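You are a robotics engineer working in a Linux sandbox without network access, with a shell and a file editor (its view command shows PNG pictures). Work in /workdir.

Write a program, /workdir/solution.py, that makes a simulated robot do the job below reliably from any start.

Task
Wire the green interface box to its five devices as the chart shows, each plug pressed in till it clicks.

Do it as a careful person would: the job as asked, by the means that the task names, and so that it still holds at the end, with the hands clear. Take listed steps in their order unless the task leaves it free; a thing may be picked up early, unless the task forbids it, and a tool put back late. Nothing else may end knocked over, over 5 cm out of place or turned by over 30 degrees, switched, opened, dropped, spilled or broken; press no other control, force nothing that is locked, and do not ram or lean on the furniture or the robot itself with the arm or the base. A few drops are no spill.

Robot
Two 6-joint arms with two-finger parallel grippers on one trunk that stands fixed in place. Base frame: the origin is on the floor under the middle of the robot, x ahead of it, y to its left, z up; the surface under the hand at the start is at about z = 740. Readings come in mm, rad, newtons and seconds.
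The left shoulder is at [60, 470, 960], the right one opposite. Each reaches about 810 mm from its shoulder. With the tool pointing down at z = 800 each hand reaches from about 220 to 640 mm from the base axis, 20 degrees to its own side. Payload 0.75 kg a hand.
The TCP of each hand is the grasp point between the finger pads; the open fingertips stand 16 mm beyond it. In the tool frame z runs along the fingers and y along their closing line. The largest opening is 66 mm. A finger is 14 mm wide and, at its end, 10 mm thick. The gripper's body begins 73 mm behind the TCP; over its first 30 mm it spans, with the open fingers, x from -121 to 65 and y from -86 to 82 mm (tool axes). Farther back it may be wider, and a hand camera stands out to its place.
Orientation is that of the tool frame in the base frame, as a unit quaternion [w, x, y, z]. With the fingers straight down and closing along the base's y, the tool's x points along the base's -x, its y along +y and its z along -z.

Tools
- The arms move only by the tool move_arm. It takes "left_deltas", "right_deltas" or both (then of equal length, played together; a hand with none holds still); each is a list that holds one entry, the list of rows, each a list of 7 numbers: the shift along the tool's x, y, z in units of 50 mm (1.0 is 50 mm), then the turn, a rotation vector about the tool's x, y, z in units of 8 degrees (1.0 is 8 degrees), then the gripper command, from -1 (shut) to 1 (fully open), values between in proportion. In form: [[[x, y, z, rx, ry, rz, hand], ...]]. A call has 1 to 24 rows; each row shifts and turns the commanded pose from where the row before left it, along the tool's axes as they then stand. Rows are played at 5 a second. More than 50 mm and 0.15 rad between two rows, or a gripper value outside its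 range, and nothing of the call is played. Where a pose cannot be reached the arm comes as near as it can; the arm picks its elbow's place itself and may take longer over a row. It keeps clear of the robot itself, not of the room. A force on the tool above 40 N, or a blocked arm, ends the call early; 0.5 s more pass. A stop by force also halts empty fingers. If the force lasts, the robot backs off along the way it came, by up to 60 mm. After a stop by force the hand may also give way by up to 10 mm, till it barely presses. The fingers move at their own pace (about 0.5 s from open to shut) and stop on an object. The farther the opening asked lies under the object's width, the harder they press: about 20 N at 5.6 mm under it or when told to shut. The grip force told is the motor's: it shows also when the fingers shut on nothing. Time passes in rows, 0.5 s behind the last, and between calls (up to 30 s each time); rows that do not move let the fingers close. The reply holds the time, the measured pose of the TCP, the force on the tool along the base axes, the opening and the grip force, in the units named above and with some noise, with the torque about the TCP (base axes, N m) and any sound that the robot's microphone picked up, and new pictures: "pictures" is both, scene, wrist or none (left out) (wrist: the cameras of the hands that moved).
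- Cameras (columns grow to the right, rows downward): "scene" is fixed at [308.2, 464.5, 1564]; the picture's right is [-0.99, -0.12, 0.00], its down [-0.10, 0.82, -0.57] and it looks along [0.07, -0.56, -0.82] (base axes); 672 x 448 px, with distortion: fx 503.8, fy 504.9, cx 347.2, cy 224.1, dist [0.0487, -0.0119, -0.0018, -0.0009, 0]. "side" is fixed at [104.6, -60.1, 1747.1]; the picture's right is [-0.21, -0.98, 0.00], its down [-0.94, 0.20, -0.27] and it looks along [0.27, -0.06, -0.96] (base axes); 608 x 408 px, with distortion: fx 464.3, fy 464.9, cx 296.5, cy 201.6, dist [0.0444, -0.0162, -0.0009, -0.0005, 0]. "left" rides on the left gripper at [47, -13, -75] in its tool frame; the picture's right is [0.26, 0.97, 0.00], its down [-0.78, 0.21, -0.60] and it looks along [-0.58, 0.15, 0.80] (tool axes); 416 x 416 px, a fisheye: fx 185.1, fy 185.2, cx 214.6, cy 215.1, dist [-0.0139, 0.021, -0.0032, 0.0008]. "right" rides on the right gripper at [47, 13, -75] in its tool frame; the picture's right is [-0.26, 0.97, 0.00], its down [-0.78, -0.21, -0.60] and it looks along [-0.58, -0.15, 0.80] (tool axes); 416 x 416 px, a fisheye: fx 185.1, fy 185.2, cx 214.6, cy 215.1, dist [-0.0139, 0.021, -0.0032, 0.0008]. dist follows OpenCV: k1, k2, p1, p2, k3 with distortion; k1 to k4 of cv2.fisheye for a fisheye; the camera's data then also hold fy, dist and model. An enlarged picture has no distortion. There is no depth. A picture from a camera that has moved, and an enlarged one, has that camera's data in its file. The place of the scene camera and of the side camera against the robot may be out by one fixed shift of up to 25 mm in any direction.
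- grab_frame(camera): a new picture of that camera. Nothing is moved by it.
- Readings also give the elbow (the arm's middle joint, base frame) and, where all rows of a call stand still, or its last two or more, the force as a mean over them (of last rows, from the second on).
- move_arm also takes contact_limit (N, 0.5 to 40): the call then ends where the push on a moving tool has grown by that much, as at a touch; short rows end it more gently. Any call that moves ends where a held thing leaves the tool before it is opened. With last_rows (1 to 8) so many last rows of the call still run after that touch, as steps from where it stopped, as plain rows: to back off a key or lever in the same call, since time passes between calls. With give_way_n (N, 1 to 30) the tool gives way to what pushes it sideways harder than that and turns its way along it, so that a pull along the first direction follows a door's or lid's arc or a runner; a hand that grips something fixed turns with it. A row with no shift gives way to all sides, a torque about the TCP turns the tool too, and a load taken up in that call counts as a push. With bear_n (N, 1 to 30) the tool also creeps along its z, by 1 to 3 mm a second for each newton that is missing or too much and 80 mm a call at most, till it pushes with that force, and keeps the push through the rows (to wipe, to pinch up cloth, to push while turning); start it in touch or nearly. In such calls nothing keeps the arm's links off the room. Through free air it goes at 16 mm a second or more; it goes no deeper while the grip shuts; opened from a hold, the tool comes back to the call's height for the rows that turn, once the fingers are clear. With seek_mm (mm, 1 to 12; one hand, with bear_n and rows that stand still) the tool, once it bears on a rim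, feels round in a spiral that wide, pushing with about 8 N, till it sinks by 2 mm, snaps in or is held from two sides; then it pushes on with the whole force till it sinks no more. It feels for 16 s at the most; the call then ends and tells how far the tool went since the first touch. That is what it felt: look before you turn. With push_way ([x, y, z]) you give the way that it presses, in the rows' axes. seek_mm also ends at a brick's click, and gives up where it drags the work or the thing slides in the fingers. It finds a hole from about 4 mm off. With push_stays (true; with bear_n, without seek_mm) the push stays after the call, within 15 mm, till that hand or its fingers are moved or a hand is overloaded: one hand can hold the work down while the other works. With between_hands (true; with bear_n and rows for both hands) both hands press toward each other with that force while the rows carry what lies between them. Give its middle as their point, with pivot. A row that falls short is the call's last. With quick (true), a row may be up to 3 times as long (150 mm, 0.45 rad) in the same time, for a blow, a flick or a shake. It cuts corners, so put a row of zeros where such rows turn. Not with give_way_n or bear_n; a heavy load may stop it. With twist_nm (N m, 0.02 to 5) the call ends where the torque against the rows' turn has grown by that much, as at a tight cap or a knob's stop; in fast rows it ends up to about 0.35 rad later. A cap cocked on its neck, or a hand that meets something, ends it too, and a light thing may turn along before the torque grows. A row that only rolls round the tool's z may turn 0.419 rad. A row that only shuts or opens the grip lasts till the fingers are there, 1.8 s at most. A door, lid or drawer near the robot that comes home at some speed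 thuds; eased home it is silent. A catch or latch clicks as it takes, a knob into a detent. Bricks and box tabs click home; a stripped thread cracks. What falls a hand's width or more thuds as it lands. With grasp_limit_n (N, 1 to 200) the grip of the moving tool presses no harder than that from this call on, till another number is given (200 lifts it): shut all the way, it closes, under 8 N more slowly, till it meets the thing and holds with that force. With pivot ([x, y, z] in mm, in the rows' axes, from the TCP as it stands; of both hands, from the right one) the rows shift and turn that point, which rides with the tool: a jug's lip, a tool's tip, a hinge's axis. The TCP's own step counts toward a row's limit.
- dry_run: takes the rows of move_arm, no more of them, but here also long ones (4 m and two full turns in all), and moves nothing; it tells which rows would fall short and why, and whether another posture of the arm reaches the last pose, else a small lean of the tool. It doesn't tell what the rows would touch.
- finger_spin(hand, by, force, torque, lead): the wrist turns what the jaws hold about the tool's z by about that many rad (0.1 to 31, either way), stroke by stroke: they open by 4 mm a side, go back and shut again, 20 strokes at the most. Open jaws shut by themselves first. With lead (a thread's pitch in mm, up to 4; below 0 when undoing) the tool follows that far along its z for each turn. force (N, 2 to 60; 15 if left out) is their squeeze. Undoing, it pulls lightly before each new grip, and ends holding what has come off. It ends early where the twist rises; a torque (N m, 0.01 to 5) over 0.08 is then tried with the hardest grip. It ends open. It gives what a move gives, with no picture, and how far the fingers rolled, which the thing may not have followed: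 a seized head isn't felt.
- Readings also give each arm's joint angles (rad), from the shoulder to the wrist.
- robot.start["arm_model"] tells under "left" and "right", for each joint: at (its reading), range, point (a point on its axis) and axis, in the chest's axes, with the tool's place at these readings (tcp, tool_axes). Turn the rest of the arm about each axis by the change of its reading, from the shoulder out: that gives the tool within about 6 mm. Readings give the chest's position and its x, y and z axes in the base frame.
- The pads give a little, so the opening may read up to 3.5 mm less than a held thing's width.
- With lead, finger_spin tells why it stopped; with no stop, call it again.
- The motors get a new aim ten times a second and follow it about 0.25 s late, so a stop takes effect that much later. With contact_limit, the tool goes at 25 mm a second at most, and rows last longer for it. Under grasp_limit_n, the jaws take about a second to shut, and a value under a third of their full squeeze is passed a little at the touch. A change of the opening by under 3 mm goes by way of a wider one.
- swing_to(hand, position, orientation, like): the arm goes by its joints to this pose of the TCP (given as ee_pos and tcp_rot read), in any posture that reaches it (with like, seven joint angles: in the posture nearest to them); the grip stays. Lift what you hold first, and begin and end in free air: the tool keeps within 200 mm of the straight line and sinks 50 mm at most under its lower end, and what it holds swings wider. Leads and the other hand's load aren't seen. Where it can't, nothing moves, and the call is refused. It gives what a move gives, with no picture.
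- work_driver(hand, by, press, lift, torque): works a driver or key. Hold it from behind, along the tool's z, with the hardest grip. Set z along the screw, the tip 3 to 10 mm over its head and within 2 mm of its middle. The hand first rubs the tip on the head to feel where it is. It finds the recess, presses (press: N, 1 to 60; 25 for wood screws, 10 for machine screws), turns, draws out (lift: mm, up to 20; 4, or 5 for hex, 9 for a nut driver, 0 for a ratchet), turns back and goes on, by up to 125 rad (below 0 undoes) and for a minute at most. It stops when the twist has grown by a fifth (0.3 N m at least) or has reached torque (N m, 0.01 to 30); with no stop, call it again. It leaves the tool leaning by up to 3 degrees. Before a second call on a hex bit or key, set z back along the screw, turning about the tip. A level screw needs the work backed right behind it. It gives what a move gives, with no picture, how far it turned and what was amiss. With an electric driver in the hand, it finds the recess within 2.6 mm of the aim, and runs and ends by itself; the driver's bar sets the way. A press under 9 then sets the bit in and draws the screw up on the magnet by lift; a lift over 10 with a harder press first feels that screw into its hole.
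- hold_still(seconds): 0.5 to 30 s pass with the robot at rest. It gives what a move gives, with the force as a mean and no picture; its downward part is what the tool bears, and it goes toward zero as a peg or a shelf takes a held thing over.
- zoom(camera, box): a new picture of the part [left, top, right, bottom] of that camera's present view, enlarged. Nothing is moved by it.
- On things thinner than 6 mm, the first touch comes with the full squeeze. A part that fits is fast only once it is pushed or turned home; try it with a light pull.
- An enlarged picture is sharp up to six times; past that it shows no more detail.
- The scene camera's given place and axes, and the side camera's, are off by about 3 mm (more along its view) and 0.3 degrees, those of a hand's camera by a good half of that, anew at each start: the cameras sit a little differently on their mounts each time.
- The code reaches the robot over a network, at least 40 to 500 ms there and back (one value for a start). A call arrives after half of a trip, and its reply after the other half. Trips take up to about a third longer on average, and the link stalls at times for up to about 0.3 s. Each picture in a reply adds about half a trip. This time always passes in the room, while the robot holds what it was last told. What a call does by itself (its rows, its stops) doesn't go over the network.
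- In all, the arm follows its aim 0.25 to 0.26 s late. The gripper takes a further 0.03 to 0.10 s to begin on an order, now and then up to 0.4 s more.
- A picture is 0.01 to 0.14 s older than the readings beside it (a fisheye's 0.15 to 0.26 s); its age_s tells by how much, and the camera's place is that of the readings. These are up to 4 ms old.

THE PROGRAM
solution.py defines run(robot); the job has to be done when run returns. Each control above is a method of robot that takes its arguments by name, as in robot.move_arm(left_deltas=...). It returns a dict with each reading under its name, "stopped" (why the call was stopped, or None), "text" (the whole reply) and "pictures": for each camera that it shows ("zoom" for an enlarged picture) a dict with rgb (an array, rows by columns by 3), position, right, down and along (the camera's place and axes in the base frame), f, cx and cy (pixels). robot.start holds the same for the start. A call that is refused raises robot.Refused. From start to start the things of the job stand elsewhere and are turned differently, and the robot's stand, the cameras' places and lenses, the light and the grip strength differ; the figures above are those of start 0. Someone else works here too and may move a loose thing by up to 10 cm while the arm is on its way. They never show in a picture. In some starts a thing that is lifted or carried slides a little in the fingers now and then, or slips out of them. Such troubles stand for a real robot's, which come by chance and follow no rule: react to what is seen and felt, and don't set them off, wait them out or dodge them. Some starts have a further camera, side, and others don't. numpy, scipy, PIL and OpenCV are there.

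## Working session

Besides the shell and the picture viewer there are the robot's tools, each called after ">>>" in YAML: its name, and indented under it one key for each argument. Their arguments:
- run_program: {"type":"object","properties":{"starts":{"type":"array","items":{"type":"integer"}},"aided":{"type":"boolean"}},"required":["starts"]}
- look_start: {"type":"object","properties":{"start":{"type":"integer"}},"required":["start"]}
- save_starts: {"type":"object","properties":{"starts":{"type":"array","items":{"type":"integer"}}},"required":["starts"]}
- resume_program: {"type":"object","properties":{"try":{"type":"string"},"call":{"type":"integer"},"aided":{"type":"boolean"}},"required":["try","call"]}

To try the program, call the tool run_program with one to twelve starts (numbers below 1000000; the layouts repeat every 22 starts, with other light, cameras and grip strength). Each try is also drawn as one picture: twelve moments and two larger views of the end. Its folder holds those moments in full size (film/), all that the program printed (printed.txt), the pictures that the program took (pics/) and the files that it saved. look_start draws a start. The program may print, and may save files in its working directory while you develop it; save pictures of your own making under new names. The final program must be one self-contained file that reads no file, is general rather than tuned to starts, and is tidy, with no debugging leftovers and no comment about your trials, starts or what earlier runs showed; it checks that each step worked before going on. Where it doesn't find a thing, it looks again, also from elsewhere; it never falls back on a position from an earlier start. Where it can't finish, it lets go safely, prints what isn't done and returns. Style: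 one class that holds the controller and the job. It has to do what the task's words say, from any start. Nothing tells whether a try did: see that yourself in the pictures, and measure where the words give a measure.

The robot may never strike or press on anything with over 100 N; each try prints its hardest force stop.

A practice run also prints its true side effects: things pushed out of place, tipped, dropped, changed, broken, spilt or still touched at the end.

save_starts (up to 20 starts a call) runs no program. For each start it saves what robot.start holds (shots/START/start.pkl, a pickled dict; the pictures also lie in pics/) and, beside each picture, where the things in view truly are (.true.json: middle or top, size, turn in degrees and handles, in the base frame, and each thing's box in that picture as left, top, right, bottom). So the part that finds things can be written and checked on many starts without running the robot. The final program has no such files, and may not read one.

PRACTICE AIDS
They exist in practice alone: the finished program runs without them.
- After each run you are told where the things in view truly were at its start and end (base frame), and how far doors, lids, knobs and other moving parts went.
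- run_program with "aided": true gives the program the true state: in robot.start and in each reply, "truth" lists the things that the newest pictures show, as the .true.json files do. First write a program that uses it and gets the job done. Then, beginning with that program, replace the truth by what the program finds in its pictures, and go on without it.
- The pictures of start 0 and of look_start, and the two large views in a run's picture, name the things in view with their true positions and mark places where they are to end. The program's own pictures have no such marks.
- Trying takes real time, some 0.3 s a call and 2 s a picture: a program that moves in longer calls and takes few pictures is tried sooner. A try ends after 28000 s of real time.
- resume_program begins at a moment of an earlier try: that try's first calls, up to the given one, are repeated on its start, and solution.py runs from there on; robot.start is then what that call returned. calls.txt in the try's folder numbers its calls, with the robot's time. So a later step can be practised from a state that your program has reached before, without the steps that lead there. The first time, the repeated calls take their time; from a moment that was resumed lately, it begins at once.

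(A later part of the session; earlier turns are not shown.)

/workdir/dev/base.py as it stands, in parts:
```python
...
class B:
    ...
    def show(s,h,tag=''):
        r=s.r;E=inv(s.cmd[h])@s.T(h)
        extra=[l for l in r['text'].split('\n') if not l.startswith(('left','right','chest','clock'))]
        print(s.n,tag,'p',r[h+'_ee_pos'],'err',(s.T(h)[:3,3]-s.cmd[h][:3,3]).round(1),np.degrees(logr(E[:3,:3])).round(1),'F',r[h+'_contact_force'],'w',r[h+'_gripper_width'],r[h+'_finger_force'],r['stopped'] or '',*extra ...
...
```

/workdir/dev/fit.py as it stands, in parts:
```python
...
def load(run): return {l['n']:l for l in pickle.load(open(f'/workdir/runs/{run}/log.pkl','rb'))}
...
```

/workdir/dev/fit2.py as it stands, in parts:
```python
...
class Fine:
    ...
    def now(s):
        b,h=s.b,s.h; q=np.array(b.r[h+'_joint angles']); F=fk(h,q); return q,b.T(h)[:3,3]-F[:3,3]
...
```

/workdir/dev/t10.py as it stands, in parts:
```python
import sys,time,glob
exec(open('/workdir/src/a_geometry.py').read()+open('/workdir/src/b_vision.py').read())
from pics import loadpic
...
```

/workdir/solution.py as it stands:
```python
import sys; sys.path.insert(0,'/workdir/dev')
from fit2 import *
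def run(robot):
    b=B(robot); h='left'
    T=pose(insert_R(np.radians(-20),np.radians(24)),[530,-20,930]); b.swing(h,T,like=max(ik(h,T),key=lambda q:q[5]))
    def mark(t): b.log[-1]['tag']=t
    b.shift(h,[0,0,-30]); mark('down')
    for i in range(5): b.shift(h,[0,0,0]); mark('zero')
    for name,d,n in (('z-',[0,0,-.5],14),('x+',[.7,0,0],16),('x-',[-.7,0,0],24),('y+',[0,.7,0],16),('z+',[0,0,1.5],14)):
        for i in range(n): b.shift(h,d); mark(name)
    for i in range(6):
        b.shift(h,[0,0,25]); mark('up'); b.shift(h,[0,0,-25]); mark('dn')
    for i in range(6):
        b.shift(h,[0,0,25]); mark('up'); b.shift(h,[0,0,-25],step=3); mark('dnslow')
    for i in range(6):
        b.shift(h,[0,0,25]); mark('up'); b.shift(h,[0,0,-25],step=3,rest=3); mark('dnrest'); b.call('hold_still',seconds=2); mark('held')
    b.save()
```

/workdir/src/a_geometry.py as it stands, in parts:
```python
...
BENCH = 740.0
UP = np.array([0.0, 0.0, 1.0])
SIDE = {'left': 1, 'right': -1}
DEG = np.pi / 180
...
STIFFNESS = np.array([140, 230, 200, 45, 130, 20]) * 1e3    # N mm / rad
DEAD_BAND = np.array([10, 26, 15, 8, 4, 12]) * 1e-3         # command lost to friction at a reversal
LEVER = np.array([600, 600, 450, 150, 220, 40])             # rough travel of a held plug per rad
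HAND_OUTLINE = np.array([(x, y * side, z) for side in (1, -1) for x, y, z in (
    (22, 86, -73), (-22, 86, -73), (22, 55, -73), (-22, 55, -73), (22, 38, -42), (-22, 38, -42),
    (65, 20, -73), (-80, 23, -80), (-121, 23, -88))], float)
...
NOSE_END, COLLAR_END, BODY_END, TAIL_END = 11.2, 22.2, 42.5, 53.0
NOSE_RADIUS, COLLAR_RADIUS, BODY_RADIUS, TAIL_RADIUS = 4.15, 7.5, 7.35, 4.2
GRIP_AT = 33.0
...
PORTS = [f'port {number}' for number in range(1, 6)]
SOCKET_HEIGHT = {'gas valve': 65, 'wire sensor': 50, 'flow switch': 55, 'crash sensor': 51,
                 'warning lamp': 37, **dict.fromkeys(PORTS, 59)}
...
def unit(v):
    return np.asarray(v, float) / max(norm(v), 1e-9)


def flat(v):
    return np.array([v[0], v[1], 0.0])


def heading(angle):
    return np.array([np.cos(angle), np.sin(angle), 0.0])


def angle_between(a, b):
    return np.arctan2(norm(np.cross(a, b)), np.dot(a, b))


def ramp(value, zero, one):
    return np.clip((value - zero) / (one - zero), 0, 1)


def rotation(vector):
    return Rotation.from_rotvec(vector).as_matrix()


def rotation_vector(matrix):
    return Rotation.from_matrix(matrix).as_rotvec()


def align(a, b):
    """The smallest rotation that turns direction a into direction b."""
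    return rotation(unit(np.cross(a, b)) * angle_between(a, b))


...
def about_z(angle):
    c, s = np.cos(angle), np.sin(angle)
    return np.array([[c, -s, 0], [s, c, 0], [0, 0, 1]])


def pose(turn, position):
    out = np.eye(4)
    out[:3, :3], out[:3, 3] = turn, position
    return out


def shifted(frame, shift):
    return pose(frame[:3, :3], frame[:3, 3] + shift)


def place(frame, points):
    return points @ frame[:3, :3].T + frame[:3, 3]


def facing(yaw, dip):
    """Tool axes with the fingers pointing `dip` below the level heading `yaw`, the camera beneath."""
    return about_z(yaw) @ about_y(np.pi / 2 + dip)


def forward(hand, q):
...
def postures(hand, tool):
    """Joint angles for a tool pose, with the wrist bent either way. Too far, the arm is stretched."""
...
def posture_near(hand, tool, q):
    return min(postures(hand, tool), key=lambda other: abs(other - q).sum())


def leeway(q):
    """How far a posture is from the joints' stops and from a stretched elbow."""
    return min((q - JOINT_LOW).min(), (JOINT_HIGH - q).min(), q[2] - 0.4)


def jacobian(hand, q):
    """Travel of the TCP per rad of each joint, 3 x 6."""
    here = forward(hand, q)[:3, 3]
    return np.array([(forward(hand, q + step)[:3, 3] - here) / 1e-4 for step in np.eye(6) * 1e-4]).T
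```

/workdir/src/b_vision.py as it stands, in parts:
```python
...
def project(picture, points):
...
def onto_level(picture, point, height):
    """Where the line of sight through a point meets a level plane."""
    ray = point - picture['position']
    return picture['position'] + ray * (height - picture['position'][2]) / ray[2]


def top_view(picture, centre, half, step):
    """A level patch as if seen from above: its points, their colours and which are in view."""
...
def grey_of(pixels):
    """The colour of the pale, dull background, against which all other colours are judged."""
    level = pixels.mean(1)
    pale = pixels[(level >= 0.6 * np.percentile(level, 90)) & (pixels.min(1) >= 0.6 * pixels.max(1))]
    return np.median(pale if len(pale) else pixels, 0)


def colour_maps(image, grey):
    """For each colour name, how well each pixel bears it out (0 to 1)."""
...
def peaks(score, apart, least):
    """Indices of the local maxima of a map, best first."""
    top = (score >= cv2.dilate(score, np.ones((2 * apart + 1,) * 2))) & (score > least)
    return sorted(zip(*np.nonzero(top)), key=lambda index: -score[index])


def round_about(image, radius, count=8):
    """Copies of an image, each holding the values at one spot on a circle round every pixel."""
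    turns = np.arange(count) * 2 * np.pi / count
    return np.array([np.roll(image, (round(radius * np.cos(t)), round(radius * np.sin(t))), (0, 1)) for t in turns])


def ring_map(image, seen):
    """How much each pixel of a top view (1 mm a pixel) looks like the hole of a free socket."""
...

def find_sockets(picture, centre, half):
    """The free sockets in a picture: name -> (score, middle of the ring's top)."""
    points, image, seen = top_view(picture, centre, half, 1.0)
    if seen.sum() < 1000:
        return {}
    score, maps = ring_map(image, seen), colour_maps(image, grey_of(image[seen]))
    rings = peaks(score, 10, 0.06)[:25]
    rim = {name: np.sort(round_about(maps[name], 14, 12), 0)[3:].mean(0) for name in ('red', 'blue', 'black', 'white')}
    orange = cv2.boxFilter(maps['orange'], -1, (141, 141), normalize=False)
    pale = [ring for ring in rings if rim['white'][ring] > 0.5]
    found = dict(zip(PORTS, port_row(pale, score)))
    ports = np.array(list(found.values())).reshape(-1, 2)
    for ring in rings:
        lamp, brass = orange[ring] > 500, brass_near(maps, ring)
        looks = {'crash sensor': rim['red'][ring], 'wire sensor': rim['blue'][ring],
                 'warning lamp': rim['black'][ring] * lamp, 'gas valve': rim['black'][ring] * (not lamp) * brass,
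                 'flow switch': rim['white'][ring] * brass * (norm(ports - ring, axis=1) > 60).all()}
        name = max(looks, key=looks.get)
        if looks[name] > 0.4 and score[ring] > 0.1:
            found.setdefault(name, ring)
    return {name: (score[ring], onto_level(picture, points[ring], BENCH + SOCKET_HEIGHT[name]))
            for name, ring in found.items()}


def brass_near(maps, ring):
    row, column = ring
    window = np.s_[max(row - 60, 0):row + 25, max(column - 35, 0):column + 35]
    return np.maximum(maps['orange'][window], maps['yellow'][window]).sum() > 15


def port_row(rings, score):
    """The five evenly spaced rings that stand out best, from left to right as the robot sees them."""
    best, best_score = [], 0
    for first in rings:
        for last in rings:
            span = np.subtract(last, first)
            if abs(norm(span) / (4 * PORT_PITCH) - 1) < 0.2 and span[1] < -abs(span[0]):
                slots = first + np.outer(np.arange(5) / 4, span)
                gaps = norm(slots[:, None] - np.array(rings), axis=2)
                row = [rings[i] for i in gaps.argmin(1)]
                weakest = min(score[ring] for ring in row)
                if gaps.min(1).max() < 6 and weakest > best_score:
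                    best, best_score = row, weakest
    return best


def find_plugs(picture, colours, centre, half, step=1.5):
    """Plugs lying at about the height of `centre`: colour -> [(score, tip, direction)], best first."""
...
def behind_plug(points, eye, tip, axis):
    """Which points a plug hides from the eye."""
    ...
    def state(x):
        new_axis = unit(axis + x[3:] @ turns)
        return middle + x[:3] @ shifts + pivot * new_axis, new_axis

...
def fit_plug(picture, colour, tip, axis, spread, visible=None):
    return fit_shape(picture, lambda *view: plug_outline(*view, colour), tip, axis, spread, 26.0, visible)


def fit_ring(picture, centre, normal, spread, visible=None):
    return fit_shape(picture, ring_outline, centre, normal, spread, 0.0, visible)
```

```bash
cd /workdir; python3 - <<'EOF'
s=open('src/b_vision.py').read()
a=s.index('def find_sockets'); b=s.index('def port_row')
s=s[:a]+'''def find_sockets(picture, centre, half):
    """The free sockets in a picture, told apart by what surrounds them: name -> (score, place)."""
    points, image, seen = top_view(picture, centre, half, 1.0)
    if seen.sum() < 1000:
        return {}
    score, maps = ring_map(image, seen), colour_maps(image, grey_of(image[seen]))
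    rings = peaks(score, 10, 0.2)[:25]
    rim = {name: np.sort(round_about(maps[name], 14, 12), 0)[3:].mean(0) for name in ('red', 'blue', 'black', 'white')}
    pale = [ring for ring in rings if rim['white'][ring] > 0.5]
    found = dict(zip(PORTS, port_row(pale, score)))

    def area(values, ring, ahead, aside):
        row, column = ring
        return values[max(row + ahead[0], 0):row + ahead[1], max(column - aside, 0):column + aside].sum()

    brass = np.maximum(maps['orange'], maps['yellow'])
    for ring in rings:
        dome = area(maps['orange'], ring, (10, 100), 70) > 500
        looks = {'crash sensor': rim['red'][ring], 'wire sensor': rim['blue'][ring],
                 'warning lamp' if dome else 'gas valve': rim['black'][ring]}
        name = max(looks, key=looks.get)
        if looks[name] > 0.4 and (name != 'gas valve' or area(brass, ring, (-60, 25), 35) > 15):
            found.setdefault(name, ring)
    for ring in pale:
        apart = abs(np.array(list(found.values())).reshape(-1, 2) - ring)
        in_row = ((apart[:, 0] < 22) & (apart[:, 1] < 140)).any() and (apart.max(1) > 60).all()
        if in_row and score[ring] > 0.28 and area(brass, ring, (-60, 0), 35) > 15:
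            found.setdefault('flow switch', ring)
    return {name: (score[ring], onto_level(picture, points[ring], BENCH + SOCKET_HEIGHT[name]))
            for name, ring in found.items()}


def find_socket_again(picture, name, row, plugged):
    """One socket, found through the pattern it forms with its neighbours. Gives (score, place).

    row: the expected places of those sockets; plugged: the colours of the plugs that sit in some.
    """
    reach, middle = 48, row[name]
    _, image, seen = top_view(picture, middle, (130, 250), 1.0)
    if seen.sum() < 1000:
        return 0.0, middle
    rings, maps = ring_map(image, seen), colour_maps(image, grey_of(image[seen]))
    seen = round_about(seen, 10).all(0)

    def around(values, point):
        spot = (onto_level(picture, point, middle[2]) - middle)[:2] + [130, 250]
        return cv2.getRectSubPix(values.astype(np.float32), (2 * reach + 1,) * 2, (float(spot[1]), float(spot[0])))

    shifts = np.stack(np.meshgrid(*[np.arange(-reach, reach + 1)] * 2, indexing='ij'), -1)
    own = around(rings, middle)
    total = np.minimum(own, 0.4) * 2.5 - 0.2 * (norm(shifts, axis=2) / 30) ** 2
    for other, point in row.items():
        if other in plugged:
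            point, evidence = point + 20 * UP, cv2.blur(maps[plugged[other]], (9, 9))
        else:
            evidence = np.minimum(rings, 0.4) * 2.5
        if other != name:
            total += around((cv2.dilate(evidence, np.ones((13, 13))) - 0.4) * seen, point)
    best = np.unravel_index((total + 0.1 * own - 9 * (own < 0.08)).argmax(), own.shape)
    return own[best], middle + flat(shifts[best])


'''+s[b:]
open('src/b_vision.py','w').write(s)
EOF
cat > src/c_job.py <<'EOF'
# ---------------------------------------------------------------- the controller and the job

class Wiring:
    """Drives the two arms and wires the box. A step that fails raises RuntimeError and is tried again."""

    def __init__(self, robot):
        self.robot = robot
        self.state = robot.start
        self.aim = {hand: self.tool(hand) for hand in SIDE}
        self.opening = dict.fromkeys(SIDE, 66.0)
        self.lens = {hand: robot.start['pictures'][hand] for hand in SIDE}
        self.mount = {hand: inv(self.tool(hand)) @ self.camera_pose(self.lens[hand]) for hand in SIDE}
        self.way = {hand: np.ones(6) for hand in SIDE}          # each joint's last direction
        self.lag = {hand: np.zeros(6) for hand in SIDE}         # and how far it then trailed its command
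        self.bias = {hand: [] for hand in SIDE}                 # where seated plugs seemed to be off their holes
        self.parked = set()
        self.sockets = {}       # name -> place
        self.leads = {}         # colour -> (port, device)
        self.loose = {}         # colour -> [(score, tip, direction)] as last seen
        self.plugged = {}       # socket name -> colour
        self.held = None        # (tip, axis) of the plug in the working hand, in tool axes
        self.clicked = False
        self.setbacks = 0

    # ------------------------------------------------------------ readings and pictures

    def call(self, control, **arguments):
        try:
            reply = getattr(self.robot, control)(**arguments)
        except self.robot.Refused as refusal:
            raise RuntimeError(f'{control} was refused: {refusal}') from refusal
        if 'left_ee_pos' in reply:
            self.state = reply
        self.clicked |= any(sound in line for line in reply['text'].splitlines() if 'heard' in line
                            for sound in ('snap', 'click'))
        return reply

    def tool(self, hand):
        w, x, y, z = self.state[f'{hand}_tcp_rot']
        return pose(Rotation.from_quat([x, y, z, w]).as_matrix(), self.state[f'{hand}_ee_pos'])

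    def joints(self, hand):
        return posture_near(hand, self.tool(hand), np.delete(self.state[f'{hand}_joint angles'], 2))

    def width(self, hand):
        return self.state[f'{hand}_gripper_width']

    @staticmethod
    def camera_pose(picture):
        axes = np.array([picture['right'], picture['down'], picture['along']]).T
        return pose(Rotation.from_matrix(axes).as_matrix(), picture['position'])

    def grab(self, camera):
        return self.call('grab_frame', camera=camera)['pictures'][camera]

    def zoom(self, hand, point, radius):
        """An enlarged picture of what lies round a point, and the tool's pose when it was taken."""
        camera = self.tool(hand) @ self.mount[hand]
        view = dict(self.lens[hand], position=camera[:3, 3], **dict(zip(('right', 'down', 'along'), camera[:3, :3].T)))
        half = int(np.clip(view['f'] * radius / norm(point - camera[:3, 3]), 34, 80))
        column, row = np.clip(project(view, point), half, np.array(view['rgb'].shape[1::-1]) - 1 - half).astype(int).tolist()
        picture = self.call('zoom', camera=hand, box=[column - half, row - half, column + half, row + half])['pictures']['zoom']
        return picture, self.camera_pose(picture) @ inv(self.mount[hand])

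    # ------------------------------------------------------------ moving

    def play(self, hand, goals, rest=0):
        """Lead the commanded pose through the given poses, a row each."""
        grip, rows = float(self.opening[hand] / 33 - 1), []
        for goal in goals:
            step = inv(self.aim[hand]) @ goal
            turn = rotation_vector(step[:3, :3])
            count = int(max(norm(step[:3, 3]) / 45, norm(turn) / 0.14)) + 1
            for i in range(count):
                shift = rotation(turn * i / count).T @ step[:3, 3] / count
                rows.append([*(shift / 50).tolist(), *(turn / count / (8 * DEG)).tolist(), grip])
            self.aim[hand] = goal
        rows += [[0, 0, 0, 0, 0, 0, grip]] * rest
        for first in range(0, len(rows), 24):
            reply = self.call('move_arm', **{f'{hand}_deltas': [rows[first:first + 24]]})
            if reply['stopped']:
                self.aim[hand] = self.tool(hand)
                raise RuntimeError(f"the {hand} arm was stopped: {reply['stopped']}")

    def fingers(self, hand, opening):
        self.opening[hand] = opening
        self.play(hand, [], rest=3)

    def note_lag(self, hand, before):
        q = self.joints(hand)
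        moved = abs(q - before) * LEVER > 0.6
        self.way[hand] = np.where(moved, np.sign(q - before), self.way[hand])
        self.lag[hand] = np.where(moved, posture_near(hand, self.aim[hand], q) - q, self.lag[hand])

    def swing(self, hand, q):
        """Go through free air to a posture, the other arm out of the way."""
        other = next(name for name in SIDE if name != hand)
        if other not in self.parked:
            self.park(other)
        self.parked.discard(hand)
        self.swing_alone(hand, q)

    def swing_alone(self, hand, q):
        before, goal = self.joints(hand), forward(hand, q)
        x, y, z, w = Rotation.from_matrix(goal[:3, :3]).as_quat().tolist()
        reply = self.call('swing_to', hand=hand, position=goal[:3, 3].tolist(), orientation=[w, x, y, z],
                          like=np.insert(q, 2, 0).tolist())
        self.aim[hand] = self.tool(hand) if reply['stopped'] else goal
        self.note_lag(hand, before)
        if reply['stopped']:
            raise RuntimeError(f"the {hand} arm was stopped: {reply['stopped']}")

    def park(self, hand):
        self.swing_alone(hand, self.view_posture(hand, [270, 440 * SIDE[hand], 1070], [300, 440 * SIDE[hand], BENCH]))
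        self.parked.add(hand)

    def steer(self, hand, goal, pace=15.0, touching=False):
        """Bring the measured pose to a goal, leading each joint by what its friction swallows."""
        q, here = self.joints(hand), self.tool(hand)
        step, lag = posture_near(hand, goal, q) - q, posture_near(hand, self.aim[hand], q) - q
        want = np.sign(step) * (abs(step) * LEVER > 0.15)
        needed = self.lag[hand] + (want != self.way[hand]) * want * DEAD_BAND
        lead = lag + 0.85 * want * np.maximum(want * (needed - lag), 0)
        turn = rotation_vector(here[:3, :3].T @ goal[:3, :3])
        count = int(max(norm(goal[:3, 3] - here[:3, 3]) / pace, norm(turn) / 0.08)) + 1
        path, along = [], q
        for share in np.arange(1, count + 1) / count:
            along = posture_near(hand, pose(here[:3, :3] @ rotation(turn * share),
                                            here[:3, 3] + share * (goal[:3, 3] - here[:3, 3])), along)
            path.append(forward(hand, along + lead))
        self.play(hand, path)
        if not touching:
            self.note_lag(hand, q)

    def view_posture(self, hand, eye, target):
        """The posture that puts the hand's camera at `eye`, with `target` clear of the fingers."""
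        ahead, drop = target[0] - eye[0], eye[2] - target[2]
        axes = facing(0, np.arctan2(drop, ahead) + 3 * DEG) @ about_z(15 * DEG * SIDE[hand])
        tool = pose(axes, eye - axes @ self.mount[hand][:3, 3])
        return max(postures(hand, tool), key=lambda q: min(leeway(q), 0.2) - 0.02 * abs(q[3]))

    # ------------------------------------------------------------ looking about

    def survey_sockets(self):
        seen = {}
        for x, y in ((370, 270), (370, -270), (350, -60), (350, 60), (400, 370), (400, -400), (330, 170), (330, -170)):
            hand = 'left' if y > 0 else 'right'
            self.swing(hand, self.view_posture(hand, [x, y, 1030], [520, y, BENCH + 55]))
            picture = self.grab(hand)
            found = find_sockets(picture, np.array([530, y, BENCH + 55]), (120, 330))
            for name, (score, point) in found.items():
                middle = found['port 3'][1] if name in PORTS else point
                merit = (0.5 if name in PORTS else min(score, 0.5)) - norm(middle - picture['position']) / 1000
                if name not in seen or merit > seen[name][0]:
                    seen[name] = merit, point
            if len(seen) == len(SOCKET_HEIGHT) and abs(y) != 270:
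                break
        self.sockets = {name: point for name, (_, point) in seen.items()}

    def read_chart(self):
        self.leads = {'red': ('port 1', 'crash sensor'), 'yellow': ('port 2', 'gas valve'),
                      'blue': ('port 3', 'wire sensor'), 'black': ('port 4', 'warning lamp'),
                      'green': ('port 5', 'flow switch')}

    def free_ends(self, colour):
        return [name for name in self.leads[colour] if name not in self.plugged]

    def row_x(self):
        return np.median([point[0] for point in self.sockets.values()])

    def look_at_bench(self, y, colours):
        """Look down on the leads at y and note the plugs in view."""
        hand, x = 'left' if y > 0 else 'right', self.row_x() - 200
        self.swing(hand, self.view_posture(hand, [x - 30, y, 1050], [x + 10, y, BENCH]))
        found = find_plugs(self.grab(hand), colours, np.array([x, y, BENCH + BODY_RADIUS]), (180, 300))
        for colour, plugs in found.items():
            fresh = [plug for plug in plugs if plug[0] > 0.35]
            kept = [old for old in self.loose.get(colour, []) if abs(old[1][1] - y) > 150]
            merged = []
            for plug in sorted(fresh + kept, key=lambda plug: -plug[0]):
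                if all(norm(plug[1] - other[1]) > 80 for other in merged):
                    merged.append(plug)
            self.loose[colour] = merged[:len(self.free_ends(colour))]

    def search(self, colours, near=0.0):
        """Look from one place after another till the free plugs of these leads are known."""
        for y in sorted((260, -300, 100, -100, 420, -460), key=lambda y: abs(y - near) + 150 * (abs(y) not in (260, 300))):
            if all(len(self.loose.get(colour, [])) >= len(self.free_ends(colour)) for colour in colours):
                return
            self.look_at_bench(y, colours)

    # ------------------------------------------------------------ planning

    def clearance(self, tool):
        """The least gap between the gripper's body and the bench or the things on it."""
        posts = []
        for name, point in self.sockets.items():
            posts.append((point[0] - 11, point[1], 44, point[2]) if name in PORTS else (*point[:2], 28, point[2]))
            if name == 'warning lamp':
                posts.append((point[0] + 40, point[1], 22, point[2] + 50))
            if name in self.plugged:
                posts.append((*point[:2], 8, point[2] + 90))
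        posts, points = np.array(posts), place(tool, HAND_OUTLINE)
        beside = norm(points[:, None, :2] - posts[:, :2], axis=2) - posts[:, 2]
        return min(np.maximum(beside, points[:, None, 2] - posts[:, 3]).min(), points[:, 2].min() - BENCH)

    @staticmethod
    def grasp_pose(tip, direction, tilt, lean=0.0):
        """The fingers astride a lying plug, slanted toward its tip, their ends level with its underside."""
        axes = facing(np.arctan2(-direction[1], -direction[0]), np.pi / 2 + tilt)
        axes = rotation(lean * unit(flat(direction))) @ axes
        return pose(axes, tip - GRIP_AT * direction - 10.5 * axes[:, 2])

    def grasps(self, hand, tip, direction, tilts):
        """Ways to take a plug: (cost, tilt, lean, posture above it)."""
        out = []
        for tilt in tilts:
            for lean in (0, 8 * DEG, -8 * DEG):
                tool = self.grasp_pose(tip, direction, tilt, lean)
                above, gap = shifted(tool, -110 * tool[:3, 2]), self.clearance(tool)
                for q in postures(hand, tool):
                    stages = [q, posture_near(hand, above, q), posture_near(hand, shifted(tool, 110 * UP), q)]
                    room, bend = min(map(leeway, stages)), min(stage[4] * np.sign(q[4]) for stage in stages)
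                    if room > 0.03 and bend > 0.12 and gap > 2:
                        cost = (4 * abs(lean) + 3 * abs(tilt - 27 * DEG) + 2 * ramp(gap, 20, 0)
                                + ramp(room, 0.2, 0) + ramp(bend, 0.4, 0.1))
                        out.append((cost, tilt, lean, stages[1]))
        return out

    @staticmethod
    def over_socket(point, normal, yaw, held, height):
        """The tool's pose with the held plug's tip `height` over a socket and its axis in line."""
        tip, axis = held
        axes = facing(yaw, np.arctan2(axis[2], axis[0]))
        axes = align(axes @ axis, -normal) @ axes
        return pose(axes, point + height * normal - axes @ tip)

    @staticmethod
    def facing_socket(point, yaw):
        """The pose from which the camera sees a socket and its neighbours past the held plug."""
        return pose(facing(yaw, 42 * DEG), point + 112 * UP - 30 * heading(yaw))

    def approaches(self, hand, name):
        """Ways to come at a socket: (cost, yaw, posture facing it)."""
        out, point = [], self.sockets[name]
        held = np.array([29.0, 0, 25.0]), np.array([np.cos(27 * DEG), 0, np.sin(27 * DEG)])
        for yaw in np.arange(-40, 41, 8) * DEG:
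            tool = self.over_socket(point, UP, yaw, held, -NOSE_END)
            gap = self.clearance(tool)
            for q in postures(hand, tool):
                stages = [q] + [posture_near(hand, other, q) for other in (
                    shifted(tool, 60 * UP), shifted(tool, -70 * tool[:3, 2]), self.facing_socket(point, yaw))]
                room, bend = min(map(leeway, stages)), min(stage[4] * np.sign(q[4]) for stage in stages)
                if room > 0.1 and bend > 0.2 and gap > 0:
                    cost = 2 * yaw ** 2 + 2 * ramp(gap, 25, 0) + ramp(room, 0.4, 0.1) + 2 * ramp(bend, 0.55, 0.2)
                    out.append((cost, yaw, stages[-1]))
        return out

    def carry_cost(self, hand, start, end):
        """A long turn twists the lead; a low path sweeps over things."""
        path = [forward(hand, start + (end - start) * share) for share in np.linspace(0, 1, 7)]
        turn = sum(norm(rotation_vector(a[:3, :3].T @ b[:3, :3])) for a, b in zip(path, path[1:]))
        return 0.8 * turn + 0.1 * abs(end - start).sum() + 3 * ramp(min(map(self.clearance, path)), 30, 0)

    def plan(self, plug, name):
        """The best way to take a plug to a socket: (cost, hand, grasp, approach), or None."""
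        options = []
        for hand in SIDE:
            grasps = sorted(self.grasps(hand, *plug[1:], (27 * DEG, 21 * DEG)), key=lambda way: way[0])[:4]
            approaches = sorted(self.approaches(hand, name), key=lambda way: way[0])[:6] if grasps else []
            options += [(grasp[0] + approach[0] + self.carry_cost(hand, grasp[-1], approach[-1]), hand, grasp, approach)
                        for grasp in grasps for approach in approaches]
        return min(options, key=lambda option: option[0], default=None)

    def choose_end(self, colour):
        """Which of a lead's plugs goes into which socket next, so that the other end is left well placed."""
        def cost(plug, name):
            way = self.plan(plug, name)
            return way[0] if way else 15

        options, ends, plugs = [], self.free_ends(colour), self.loose[colour]
        for plug in plugs:
            for name in ends:
                total = cost(plug, name) + norm(plug[1] - self.sockets[name]) / 150 + 0.5 * (name not in PORTS)
                for other, last in zip([p for p in plugs if p is not plug], [n for n in ends if n != name]):
                    away = flat(other[1] - self.sockets[name])
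                    drag = max(norm(away) - 460, 0)
                    moved = (other[0], other[1] - drag * unit(away), unit(away) if drag else other[2])
                    total += cost(moved, last) + norm(other[1] - self.sockets[last]) / 150 + drag / 60
                options.append((total, plug, name))
        return min(options, key=lambda option: option[0])[1:]

    # ------------------------------------------------------------ taking a plug

    def pick(self, hand, colour, plug, grasp):
        _, tilt, lean, above = grasp
        _, tip, direction = plug
        self.swing(hand, above)
        self.fingers(hand, 24)
        near = find_plugs(self.grab(hand), [colour], tip - GRIP_AT * direction, (130, 130), 1.2)[colour]
        near = [other for other in near if other[0] > 0.25 and norm(other[1] - tip) < 60 and other[2] @ direction > 0.85]
        if not near:
            raise RuntimeError(f'the {colour} plug is no longer where it was seen')
        _, tip, direction = near[0]
        spread = (2.5, 10, 5, 4)
        for back in (55, 20, None):
            picture, _ = self.zoom(hand, tip - 24 * direction, 40)
            tip, direction, quality = fit_plug(picture, colour, tip, direction, spread)
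            if quality < 0.25:
                raise RuntimeError(f'the {colour} plug is not seen clearly')
            goal, spread = self.grasp_pose(tip, direction, tilt, lean), (2, 4, 3, 2)
            if back:
                self.steer(hand, shifted(goal, -back * goal[:3, 2]))
        self.steer(hand, shifted(goal, -6 * goal[:3, 2]), pace=6)
        self.steer(hand, shifted(goal, -1.5 * UP), pace=2.5, touching=True)
        tool = self.tool(hand)
        self.fingers(hand, 0)
        self.held = place(inv(tool), tip) * [1, 0, 1], unit(tool[:3, :3].T @ direction * [1, 0, 1])
        self.steer(hand, shifted(self.tool(hand), 40 * UP), pace=10)
        self.check_grip(hand, colour)
        self.measure_held(*self.zoom(hand, place(self.tool(hand), self.held[0] - 20 * self.held[1]), 34),
                          colour, (2.5, 3, 5, 2))
        self.steer(hand, shifted(self.tool(hand), 70 * UP), pace=20)

    def check_grip(self, hand, colour):
        if not 11 < self.width(hand) < 16:
            raise RuntimeError(f'the {colour} plug is not in the fingers')

    def measure_held(self, picture, tool, colour, spread, visible=None):
        """Measure the plug in the fingers, searching wider if it has slid."""
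        tip, axis = place(tool, self.held[0]), tool[:3, :3] @ self.held[1]
        for trial, enough in ((spread, 0.4), ((5, 4, 10, 2.5), 0.25)):
            *found, quality = fit_plug(picture, colour, tip, axis, trial, visible)
            if quality > enough:
                self.held = place(inv(tool), found[0]), tool[:3, :3].T @ found[1]
                return
        raise RuntimeError(f'the {colour} plug is not seen in the fingers')

    def carry(self, hand, end):
        start = self.joints(hand)
        count = int(abs(end - start).max() / 0.9) + 1
        for share in np.arange(1, count + 1) / count:
            self.swing(hand, start + (end - start) * share)

    # ------------------------------------------------------------ plugging it in

    def locate(self, hand, name):
        """The socket's place as this hand sees it from where it is now."""
        row = {other: self.sockets[other] for other in (PORTS if name in PORTS else [name])}
        score, point = find_socket_again(self.grab(hand), name, row, self.plugged)
        if score < 0.12:
            raise RuntimeError(f'{name} is not seen')
        point, normal, quality = fit_ring(self.zoom(hand, point, 25)[0], point, UP, (2, 8, 3, 3))
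        if quality < 0.25:
            raise RuntimeError(f'{name} is not seen clearly')
        return point, normal

    def gauge(self, hand, colour, point, normal, slack):
        """Measure plug and socket in one picture. Gives the socket's place and axis."""
        self.check_grip(hand, colour)
        tool = self.tool(hand)
        top, bottom = place(tool, self.held[0] - 45 * self.held[1]), point - 10 * normal
        picture, tool = self.zoom(hand, (top + bottom) / 2, 0.5 * norm(top - bottom) + 2)
        self.measure_held(picture, tool, colour, (1.5, 1.5, 2.5, 1), lambda points: (points - point) @ normal > 0.5)
        tip, axis = place(tool, self.held[0]), tool[:3, :3] @ self.held[1]
        found, turned, quality = fit_ring(picture, point, normal, (slack, 1.5 * slack, 1.0, 1.0),
                                          lambda points: ~behind_plug(points, picture['position'], tip, axis))
        return (found, unit(turned + normal)) if quality > 0.25 else (point, normal)

    def tip_offset(self, hand, point, normal):
        """The held plug's tip against the socket: (offset across its axis, height over its ring)."""
        offset = place(self.tool(hand), self.held[0]) - point
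        height = offset @ normal
        bias = np.sum(self.bias[hand], 0) / (len(self.bias[hand]) + 0.5)
        return offset - height * normal - bias, height

    def insert(self, hand, colour, name, approach):
        _, yaw, posture = approach
        self.carry(hand, posture)
        self.check_grip(hand, colour)
        point, normal = self.locate(hand, name)
        for height, slack in ((32, 2.5), (14, 1.5)):
            self.steer(hand, self.over_socket(point, normal, yaw, self.held, height))
            point, normal = self.gauge(hand, colour, point, normal, slack)
        for ahead in (0, 0, 1.1, -1.1, 0, 2.2, -2.2):
            self.steer(hand, self.over_socket(point, normal, yaw, self.held, 7), pace=6)
            point, normal, entered = self.enter(hand, colour, point, normal, ahead * heading(yaw))
            if entered and self.press(hand, colour, point, normal):
                self.plugged[name] = colour
                self.let_go(hand)
                return
            self.steer(hand, shifted(self.tool(hand), (12 - self.tip_offset(hand, point, normal)[1]) * normal), pace=6)
            point, normal = self.gauge(hand, colour, point, normal, 1.0)
        raise RuntimeError(f'the {colour} plug does not go into {name}')

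    def enter(self, hand, colour, point, normal, trial):
        """Centre the nose just over the hole and lower it. Tells whether it went in."""
        lowered = 0
        for step in range(9):
            point, normal = self.gauge(hand, colour, point, normal, 1.0)
            across, height = self.tip_offset(hand, point, normal)
            if height < -2.5 or lowered == 2:
                break
            centred = norm(across - trial) < 0.5 + 0.1 * step
            lowered += height < 3.5 and (centred or height < 0.5)
            drop = height + 4.5 if lowered else max(height - (2 if centred else 3), 0)
            self.steer(hand, shifted(self.tool(hand), trial - across - drop * normal), pace=3, touching=bool(lowered))
        return point, normal, height < -2.5

    def press(self, hand, colour, point, normal):
        """Press along the socket's axis, a few newtons at a time, till the plug clicks."""
        self.clicked, start, q = False, self.tool(hand)[:3, 3], self.joints(hand)
        travel = jacobian(hand, q)
        compliance = travel @ (travel / STIFFNESS).T
        for _ in range(12):
            drift = self.tool(hand)[:3, 3] - start
            force = -2.2 * normal - np.linalg.solve(compliance, drift - normal * (drift @ normal))
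            command = posture_near(hand, self.aim[hand], q) + travel.T @ force / STIFFNESS
            self.play(hand, [forward(hand, command)])
            if self.clicked:
                break
        point, normal = self.gauge(hand, colour, point, normal, 1.0)
        offset = place(self.tool(hand), self.held[0]) - point
        seated = offset @ normal < (-7 if self.clicked else -9.8)
        if seated and norm(flat(offset)) < 2.5:
            self.bias[hand].append(offset - normal * (offset @ normal))
        q = self.joints(hand)
        self.play(hand, [forward(hand, q + self.lag[hand] - 0.5 * self.way[hand] * DEAD_BAND)] )
        return seated

    def let_go(self, hand):
        self.held = None
        self.fingers(hand, 27)
        tool = self.tool(hand)
        self.steer(hand, shifted(tool, -30 * tool[:3, 2]), pace=8)
        self.steer(hand, shifted(tool, -90 * tool[:3, 2] + 30 * UP), pace=20)

    # ------------------------------------------------------------ the job

    def connect(self, colour):
        """Put the next free plug of a lead into its socket."""
        plug, name = self.choose_end(colour)
        way = self.plan(plug, name)
        if way is None:
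            raise RuntimeError(f'no hand can take the {colour} plug to {name}')
        _, hand, grasp, approach = way
        others = [other for other in self.loose[colour] if other is not plug]
        self.loose[colour] = []
        self.last_y = others[0][1][1] if others else plug[1][1]
        self.pick(hand, colour, plug, grasp)
        self.insert(hand, colour, name, approach)

    def work(self):
        if not self.sockets:
            self.survey_sockets()
            self.read_chart()
            self.search(list(self.leads))
            self.last_y = 0
        while len(self.plugged) < 10:
            todo = [colour for colour in self.leads if self.free_ends(colour)]
            colour = max(todo, key=lambda c: 1000 * (len(self.free_ends(c)) == 1) + max([p[1][0] for p in self.loose[c]] + [0]))
            self.search([colour], self.last_y)
            if not self.loose[colour]:
                raise RuntimeError(f'no {colour} plug is in sight')
            self.connect(colour)
        for hand in SIDE:
            self.park(hand)


def run(robot):
    Wiring(robot).work()
EOF
cat > src/z_dev.py <<'EOF'


# ================= development wrapper =================
import pickle as _pk, time as _time, traceback as _tb, os as _os
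np.set_printoptions(precision=1, suppress=True, linewidth=200)
_LOG = []; _N = [0, 0]; _OUT = open('dev.txt', 'w')
def say(*a): print(_N[0], *a, file=_OUT, flush=True)
def _wrap(name, show):
    f = globals()[name]
    def g(picture, *a, **k):
        r = f(picture, *a, **k); n = picture.get('n')
        args = [x for x in a if not callable(x)]
        _LOG.append((name, n, args, r)); say('   ', name, f'#{n}', show(args, r)); return r
    globals()[name] = g
_wrap('fit_plug', lambda a, r: f'q{r[2]:.2f} d{r[0]-a[1]} turn {angle_between(r[1],a[2])/DEG:.1f}')
_wrap('fit_ring', lambda a, r: f'q{r[2]:.2f} at {r[0]} d{r[0]-a[0]} n{r[1][:2]/DEG}')
_wrap('find_socket_again', lambda a, r: f'{r[0]:.2f} d{r[1]-a[1][a[0]]}')
_wrap('find_plugs', lambda a, r: ' '.join(f'{c[:3]}{p[0]*100:.0f}({p[1][0]:.0f},{p[1][1]:.0f},{np.arctan2(p[2][1],p[2][0])/DEG:.0f})' for c in r for p in r[c]))
_wrap('find_sockets', lambda a, r: ' '.join(f'{k[0]+k[-1]}{v[0]*100:.0f}({v[1][0]:.0f},{v[1][1]:.0f})' for k, v in r.items()))
class Dev(Wiring):
    def call(self, control, **k):
        _N[0] += 1; r = super().call(control, **k)
        for p in r.get('pictures', {}).values(): p['n'] = _N[1]; _N[1] += 1
        h = k.get('hand') or next((h for h in SIDE if h + '_deltas' in k), None)
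        if h:
            extra = [l for l in r['text'].split('\n') if not l.startswith(('left', 'right', 'chest', 'clock'))]
            say(control[:4], h[0], 'p', r[h + '_ee_pos'], 'F', np.round(r[h + '_contact_force']).astype(int).tolist(), 'w', r[h + '_gripper_width'], r['stopped'] or '', *extra)
            _LOG.append(('move', _N[0], h, {a: b for a, b in r.items() if a.startswith(h) or a == 'clock'}, self.aim[h].copy()))
        return r
    def steer(self, hand, goal, **k):
        q = self.joints(hand); t = posture_near(hand, goal, q)
        super().steer(hand, goal, **k); q1 = self.joints(hand); tip = self.held[0] if self.held else np.zeros(3)
        _LOG.append(('steer', _N[0], hand, q, t, q1, posture_near(hand, self.aim[hand], q1), k))
        say('      miss', place(self.tool(hand), tip) - place(goal, tip))
    def gauge(self, hand, colour, *a):
        r = super().gauge(hand, colour, *a); ac, hh = self.tip_offset(hand, *r); ax = self.tool(hand)[:3, :3] @ self.held[1]
        say('      GAUGE across', ac[:2], f'h {hh:.1f} tilt', (np.cross(ax, -r[1]) / DEG)[:2], 'held', self.held[0], f'{np.arctan2(self.held[1][2], self.held[1][0])/DEG:.1f}'); return r
    def connect(self, colour):
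        _pk.dump({k: v for k, v in self.__dict__.items() if k != 'robot'}, open(f'state_{_N[0]}.pkl', 'wb'))
        say('CONNECT', colour, f"t={self.state['clock']:.0f}"); return super().connect(colour)
    def pick(self, hand, colour, plug, grasp):
        say('PICK', hand, colour, plug[1], plug[2], 'cost %.1f tilt %.0f lean %.0f' % (grasp[0], grasp[1] / DEG, grasp[2] / DEG), grasp[3]); super().pick(hand, colour, plug, grasp)
        say('PICKED', self.held[0], f'{np.arctan2(self.held[1][2], self.held[1][0])/DEG:.1f}')
    def insert(self, hand, colour, name, approach):
        say('INSERT', hand, colour, name, 'cost %.1f yaw %.0f' % (approach[0], approach[1] / DEG), approach[2]); super().insert(hand, colour, name, approach)
        say('SEATED', name, 'click' if self.clicked else 'SILENT', 'bias', self.bias[hand][-1:] )
def run(robot):
    t0 = _time.time()
    if RESUME:
        w = Dev.__new__(Dev); w.__dict__.update(_pk.load(open(f'/workdir/runs/{RESUME[0]}/state_{RESUME[1]}.pkl', 'rb'))); w.robot = robot; _N[0] = RESUME[1]
    else: w = Dev(robot)
    try: w.work()
    except Exception as e:
        say(_tb.format_exc()); print('FAILED', repr(e)[:150])
    finally:
        _pk.dump(_LOG, open('log.pkl', 'wb')); print(len(w.plugged), 'plugged; setbacks', w.setbacks, f'real {_time.time()-t0:.0f}s')
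EOF
cat > build.sh <<'EOF'
#!/bin/bash
# build.sh final | dev [run call]
cd /workdir; cat src/a_geometry.py src/b_vision.py src/c_job.py > solution.py
if [ "$1" = dev ]; then
  if [ -n "$2" ]; then echo "RESUME = ('$2', $3)" >> solution.py; else echo "RESUME = None" >> solution.py; fi
  cat src/z_dev.py >> solution.py
fi
python3 -m py_compile solution.py
EOF
chmod +x build.sh; ./build.sh dev
cat > dev/sol.py <<'EOF'
exec(''.join(open('/workdir/src/'+f).read() for f in ('a_geometry.py','b_vision.py','c_job.py')))
import pickle,json,glob,time
np.set_printoptions(precision=1,suppress=True,linewidth=200)
RIG={'gas valve':(544,343),'wire sensor':(544,256),'flow switch':(544,170),**{f'port {i+1}':(554,58-44*i) for i in range(5)},'crash sensor':(546,-252),'warning lamp':(532,-360)}
def offline(s,dx=0,dy=0):
    class R: start=pickle.load(open(f'/workdir/shots/{s}/start.pkl','rb'))
    w=Wiring(R); w.sockets={k:np.array([v[0]+dx,v[1]+dy,BENCH+SOCKET_HEIGHT[k]]) for k,v in RIG.items()}; return w
EOF
cat > dev/t11.py <<'EOF'
from sol import *
for s,dx,dy in ((0,0,-100),(6,0,0),(8,0,50),(9,-50,-100)):
    w=offline(s,dx,dy); w.read_chart()
    th={(t['name'],t['centre'][1]>-60):t for f in glob.glob(f'/workdir/shots/{s}/pics/*.true.json') for t in json.load(open(f))['things'] if t['name'].endswith('plug')}
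    for c in w.leads:
        w.loose[c]=[(1,np.array(t['centre'])+[0,27*(2*k[1]-1),0],np.array([0,2.*k[1]-1,0])) for k,t in th.items() if k[0].startswith(c)]
        t0=time.time(); plug,name=w.choose_end(c); out=[]
        for p,n in ((plug,name),*zip([p for p in w.loose[c] if p is not plug],[n for n in w.leads[c] if n!=name])):
            y=w.plan(p,n); out.append(f'{p[1][:2]}>{n} '+(f'{y[1][0]} c{y[0]:.1f} g{y[2][0]:.1f} t{y[2][1]/DEG:.0f} l{y[2][2]/DEG:.0f} {y[2][3][3:]} a{y[3][0]:.1f} y{y[3][1]/DEG:.0f} {y[3][2][3:]}' if y else 'NONE'))
        print(s,c[:3],' || '.join(out))
print(time.time()-t0)
for h,e,t in [('left' if y>0 else 'right',[x,y,1030],[520,y,795]) for x,y in ((370, 270), (370, -270), (350, -60), (350, 60), (400, 370), (330, 170))]+[('left',[270,440,1070],[300,440,740])]+[('left',[315,y,1050],[355,y,740]) for y in (100,260,460)]:
    q=w.view_posture(h,e,t); C=forward(h,q)@w.mount[h]; print(h,e,q,round(leeway(q),2),C[:3,3],C[:3,0])
EOF
cd dev; python3 t11.py
```

```text
0 red [423. 235.]>port 1 l c2.8 g0.0 t27 l0 [-0.3  1.6 -0.7] a1.0 y-16 [-0.7  0.8  1. ] || [ 386. -336.]>crash sensor r c2.6 g0.0 t27 l0 [-0.3  1.4 -0.7] a0.3 y-16 [-1.3  0.6  1.8]
0 yel [ 369. -423.]>port 2 r c2.0 g0.0 t27 l0 [-0.4  1.2 -0.7] a0.0 y8 [-1.   0.6  1.4] || [369. 151.]>gas valve l c2.4 g0.0 t27 l0 [-0.3  1.9 -0.6] a0.0 y8 [-1.1  0.6  1.7]
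0 blu [ 447. -427.]>port 3 r c2.1 g0.0 t27 l0 [-0.4  1.3 -0.9] a0.0 y0 [-1.   0.7  1.5] || [447. 147.]>wire sensor l c3.0 g0.9 t21 l-8 [-0.3  1.7 -0.6] a0.0 y0 [-1.1  0.6  1.6]
0 bla [331. 134.]>port 4 r c1.8 g0.0 t27 l0 [0.4 0.8 2.4] a0.0 y-8 [-1.   0.8  1.6] || [ 292. -438.]>warning lamp r c2.7 g0.0 t27 l0 [-0.4  1.1 -0.6] a0.6 y32 [-1.7 -0.6  1.2]
0 gre [345. 250.]>flow switch l c2.0 g0.0 t27 l0 [-0.3  1.5 -0.5] a0.1 y-8 [-1.   0.7  1.4] || [ 347. -323.]>port 5 r c2.1 g0.0 t27 l0 [-0.3  1.3 -0.6] a0.0 y-8 [-1.1  0.7  1.7]
6 red [405. 300.]>port 1 l c2.1 g0.0 t27 l0 [-0.3  1.5 -0.7] a0.2 y-8 [-0.9  0.7  1.3] || [ 416. -273.]>crash sensor r c2.3 g0.0 t27 l0 [-0.3  1.5 -0.7] a0.0 y-8 [-1.2  0.6  1.7]
6 yel [ 369. -323.]>port 2 r c2.5 g0.0 t27 l0 [-0.3  1.4 -0.6] a0.7 y16 [-0.8  0.7  1.1] || [369. 251.]>gas valve l c2.5 g0.0 t27 l0 [-0.3  1.5 -0.6] a0.2 y16 [-1.2  0.6  1.8]
6 blu [ 447. -327.]>port 3 r c2.3 g0.0 t27 l0 [-0.4  1.5 -0.8] a0.4 y16 [-0.8  0.6  1.2] || [447. 247.]>wire sensor l c2.6 g0.3 t21 l0 [-0.3  1.5 -0.8] a0.0 y8 [-1.2  0.6  1.8]
6 bla [343. 325.]>port 4 l c3.4 g0.0 t27 l0 [-0.3  1.3 -0.6] a1.6 y-24 [-0.6  0.8  0.8] || [ 347. -248.]>warning lamp r c2.9 g0.0 t27 l0 [-0.3  1.5 -0.5] a0.4 y-24 [-1.3  0.7  2. ]
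6 gre [ 269. -298.]>port 5 r c2.0 g0.0 t27 l0 [-0.2  1.3 -0.4] a0.0 y8 [-1.   0.6  1.4] || [269. 275.]>flow switch l c2.0 g0.0 t27 l0 [-0.2  1.4 -0.4] a0.0 y0 [-1.1  0.6  1.6]
8 red [384. 314.]>port 1 l c2.0 g0.0 t27 l0 [-0.3  1.4 -0.7] a0.0 y-8 [-1.   0.6  1.4] || [ 386. -258.]>crash sensor r c2.2 g0.0 t27 l0 [-0.3  1.5 -0.6] a0.0 y0 [-1.2  0.6  1.6]
8 yel [ 437. -351.]>port 2 r c3.4 g0.0 t27 l0 [-0.4  1.4 -0.8] a1.6 y24 [-0.6  0.7  0.9] || [352. 209.]>gas valve l c2.8 g0.0 t27 l0 [-0.3  1.6 -0.5] a0.4 y24 [-1.2  0.6  1.8]
8 blu [ 446. -262.]>port 3 r c2.6 g0.0 t27 l0 [-0.3  1.6 -0.7] a0.7 y16 [-0.8  0.7  1.1] || [443. 311.]>wire sensor l c2.8 g0.3 t21 l0 [-0.3  1.4 -0.8] a0.2 y16 [-1.2  0.7  1.8]
8 bla [340. 281.]>port 4 l c2.6 g0.0 t27 l0 [-0.3  1.4 -0.6] a0.8 y-16 [-0.7  0.7  1.1] || [ 345. -292.]>warning lamp r c2.5 g0.0 t27 l0 [-0.3  1.4 -0.6] a0.2 y-16 [-1.3  0.6  1.9]
8 gre [ 271. -256.]>port 5 r c2.0 g0.0 t27 l0 [-0.2  1.4 -0.4] a0.1 y8 [-0.9  0.7  1.3] || [279. 317.]>flow switch l c2.1 g0.0 t27 l0 [-0.3  1.3 -0.5] a0.0 y8 [-1.1  0.7  1.7]
9 red [350.  81.]>port 1 r c1.9 g0.0 t27 l0 [0.4 0.7 2.2] a0.0 y8 [-1.   0.7  1.5] || [ 365. -493.]>crash sensor r c2.6 g0.0 t27 l0 [-0.5  1.1 -0.8] a0.2 y-16 [ 1.8 -0.6 -1.2]
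9 yel [ 319. -424.]>port 2 r c2.0 g0.0 t27 l0 [-0.4  1.2 -0.6] a0.0 y8 [-1.   0.7  1.5] || [350. 145.]>gas valve l c2.5 g0.0 t27 l0 [-0.2  1.8 -0.5] a0.0 y8 [-1.2  0.7  1.8]
9 blu [ 397. -427.]>port 3 r c2.1 g0.0 t27 l0 [-0.4  1.2 -0.8] a0.0 y8 [-1.1  0.6  1.6] || [397. 147.]>wire sensor l c2.6 g0.3 t21 l0 [-0.2  1.8 -0.6] a0.0 y0 [-1.2  0.7  1.8]
9 bla [ 339. -342.]>warning lamp r c2.8 g0.0 t27 l0 [-0.3  1.3 -0.6] a0.6 y32 [-1.7 -0.6  1. ] || [298. 226.]>port 4 NONE
9 gre [ 236. -407.]>port 5 r c2.1 g0.0 t27 l0 [-0.3  1.2 -0.5] a0.0 y0 [-1.2  0.6  1.7] || [208. 165.]>flow switch l c2.0 g0.0 t27 l0 [-0.1  1.6 -0.3] a0.0 y0 [-1.   0.8  1.6]
1.11110520362854
left [370, 270, 1030] [ 0.6  0.   1.9 -0.4  0.8  0.5] 1.19 [ 370.  270. 1030.] [0. 1. 0.]
right [370, -270, 1030] [ 0.6  0.   1.9 -0.4  0.8  0.5] 1.19 [ 370. -270. 1030.] [-0.  1.  0.]
right [350, -60, 1030] [ 1.   0.5  1.2 -0.5  1.2  0.9] 0.75 [ 350.  -60. 1030.] [-0.  1.  0.]
left [350, 60, 1030] [ 1.   0.5  1.2 -0.5  1.2  0.9] 0.75 [ 350.   60. 1030.] [0. 1. 0.]
left [400, 370, 1030] [ 0.3  0.   1.9 -0.2  0.8  0.1] 1.21 [ 400.  370. 1030.] [0. 1. 0.]
left [330, 170, 1030] [ 0.9  0.1  1.8 -0.6  0.9  0.9] 1.1 [ 330.  170. 1030.] [0. 1. 0.]
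left [270, 440, 1070] [ 0.1 -0.3  2.1 -0.   1.3 -0.1] 0.89 [ 270.  440. 1070.] [0. 1. 0.]
left [315, 100, 1050] [ 0.9  0.4  1.3 -0.1  1.4  0.6] 0.79 [ 315.  100. 1050.] [0. 1. 0.]
left [315, 260, 1050] [ 0.6  0.   1.8 -0.   1.2  0.4] 0.96 [ 315.  260. 1050.] [0. 1. 0.]
left [315, 460, 1050] [ 0.  -0.2  2.  -0.   1.2 -0.2] 1.0 [ 315.  460. 1050.] [0. 1. 0.]
```

>>> run_program:
  starts: [6]

```text
start 6: the program ran to its end; ended at 257 s after 287 calls; force stops 0; side effects: none; picture: runs/015_start6/film.png
truly, at the start (base frame, mm): yellow lead middle [369.0, -36.0, 743.0]; yellow plug middle [369.0, 224.0, 747.0], turned 180.0 degrees; yellow plug middle [369.0, -296.0, 747.0], turned 1.0 degrees; blue lead middle [447.0, -40.0, 743.0]; blue plug middle [447.0, 220.0, 747.0], turned 2.0 degrees; blue plug middle [447.0, -300.0, 747.0], turned 2.0 degrees; green lead middle [269.0, -12.0, 743.0]; green plug middle [269.0, 248.0, 747.0], turned 180.0 degrees; green plug middle [269.0, -271.0, 747.0], turned 2.0 degrees; red lead middle [410.0, 13.0, 743.0]; red plug middle [405.0, 273.0, 747.0], turned 179.0 degrees; red plug middle [416.0, -246.0, 747.0], turned 1.0 degrees; black lead middle [344.0, 38.0, 743.0]; black plug middle [343.0, 298.0, 747.0], turned -180.0 degrees; black plug middle [347.0, -221.0, 747.0], turned 0.0 degrees
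truly, at the end (base frame, mm): yellow lead middle [367.0, -36.0, 744.0]; yellow plug middle [369.0, 224.0, 748.0], turned 1.0 degrees; yellow plug middle [364.0, -296.0, 747.0], turned -178.0 degrees; blue lead middle [561.0, 116.0, 928.0]; blue plug middle [544.0, 254.0, 804.0], turned -1.0 degrees; blue plug middle [554.0, -30.0, 814.0], turned -168.0 degrees; green lead middle [269.0, -12.0, 743.0]; green plug middle [269.0, 248.0, 747.0], turned 180.0 degrees; green plug middle [269.0, -271.0, 747.0], turned 2.0 degrees; red lead middle [507.0, -80.0, 829.0]; red plug middle [554.0, 58.0, 814.0], turned -10.0 degrees; red plug middle [383.0, -251.0, 747.0], turned 155.0 degrees; black lead middle [344.0, 38.0, 743.0]; black plug middle [343.0, 298.0, 747.0], turned -180.0 degrees; black plug middle [347.0, -221.0, 747.0], turned 0.0 degrees; thumb nut middle [359.0, 615.0, 749.0], turned -90.0 degrees
FAILED RuntimeError('no hand can take the red plug to crash sensor')
3 plugged; setbacks 0 real 659s
```

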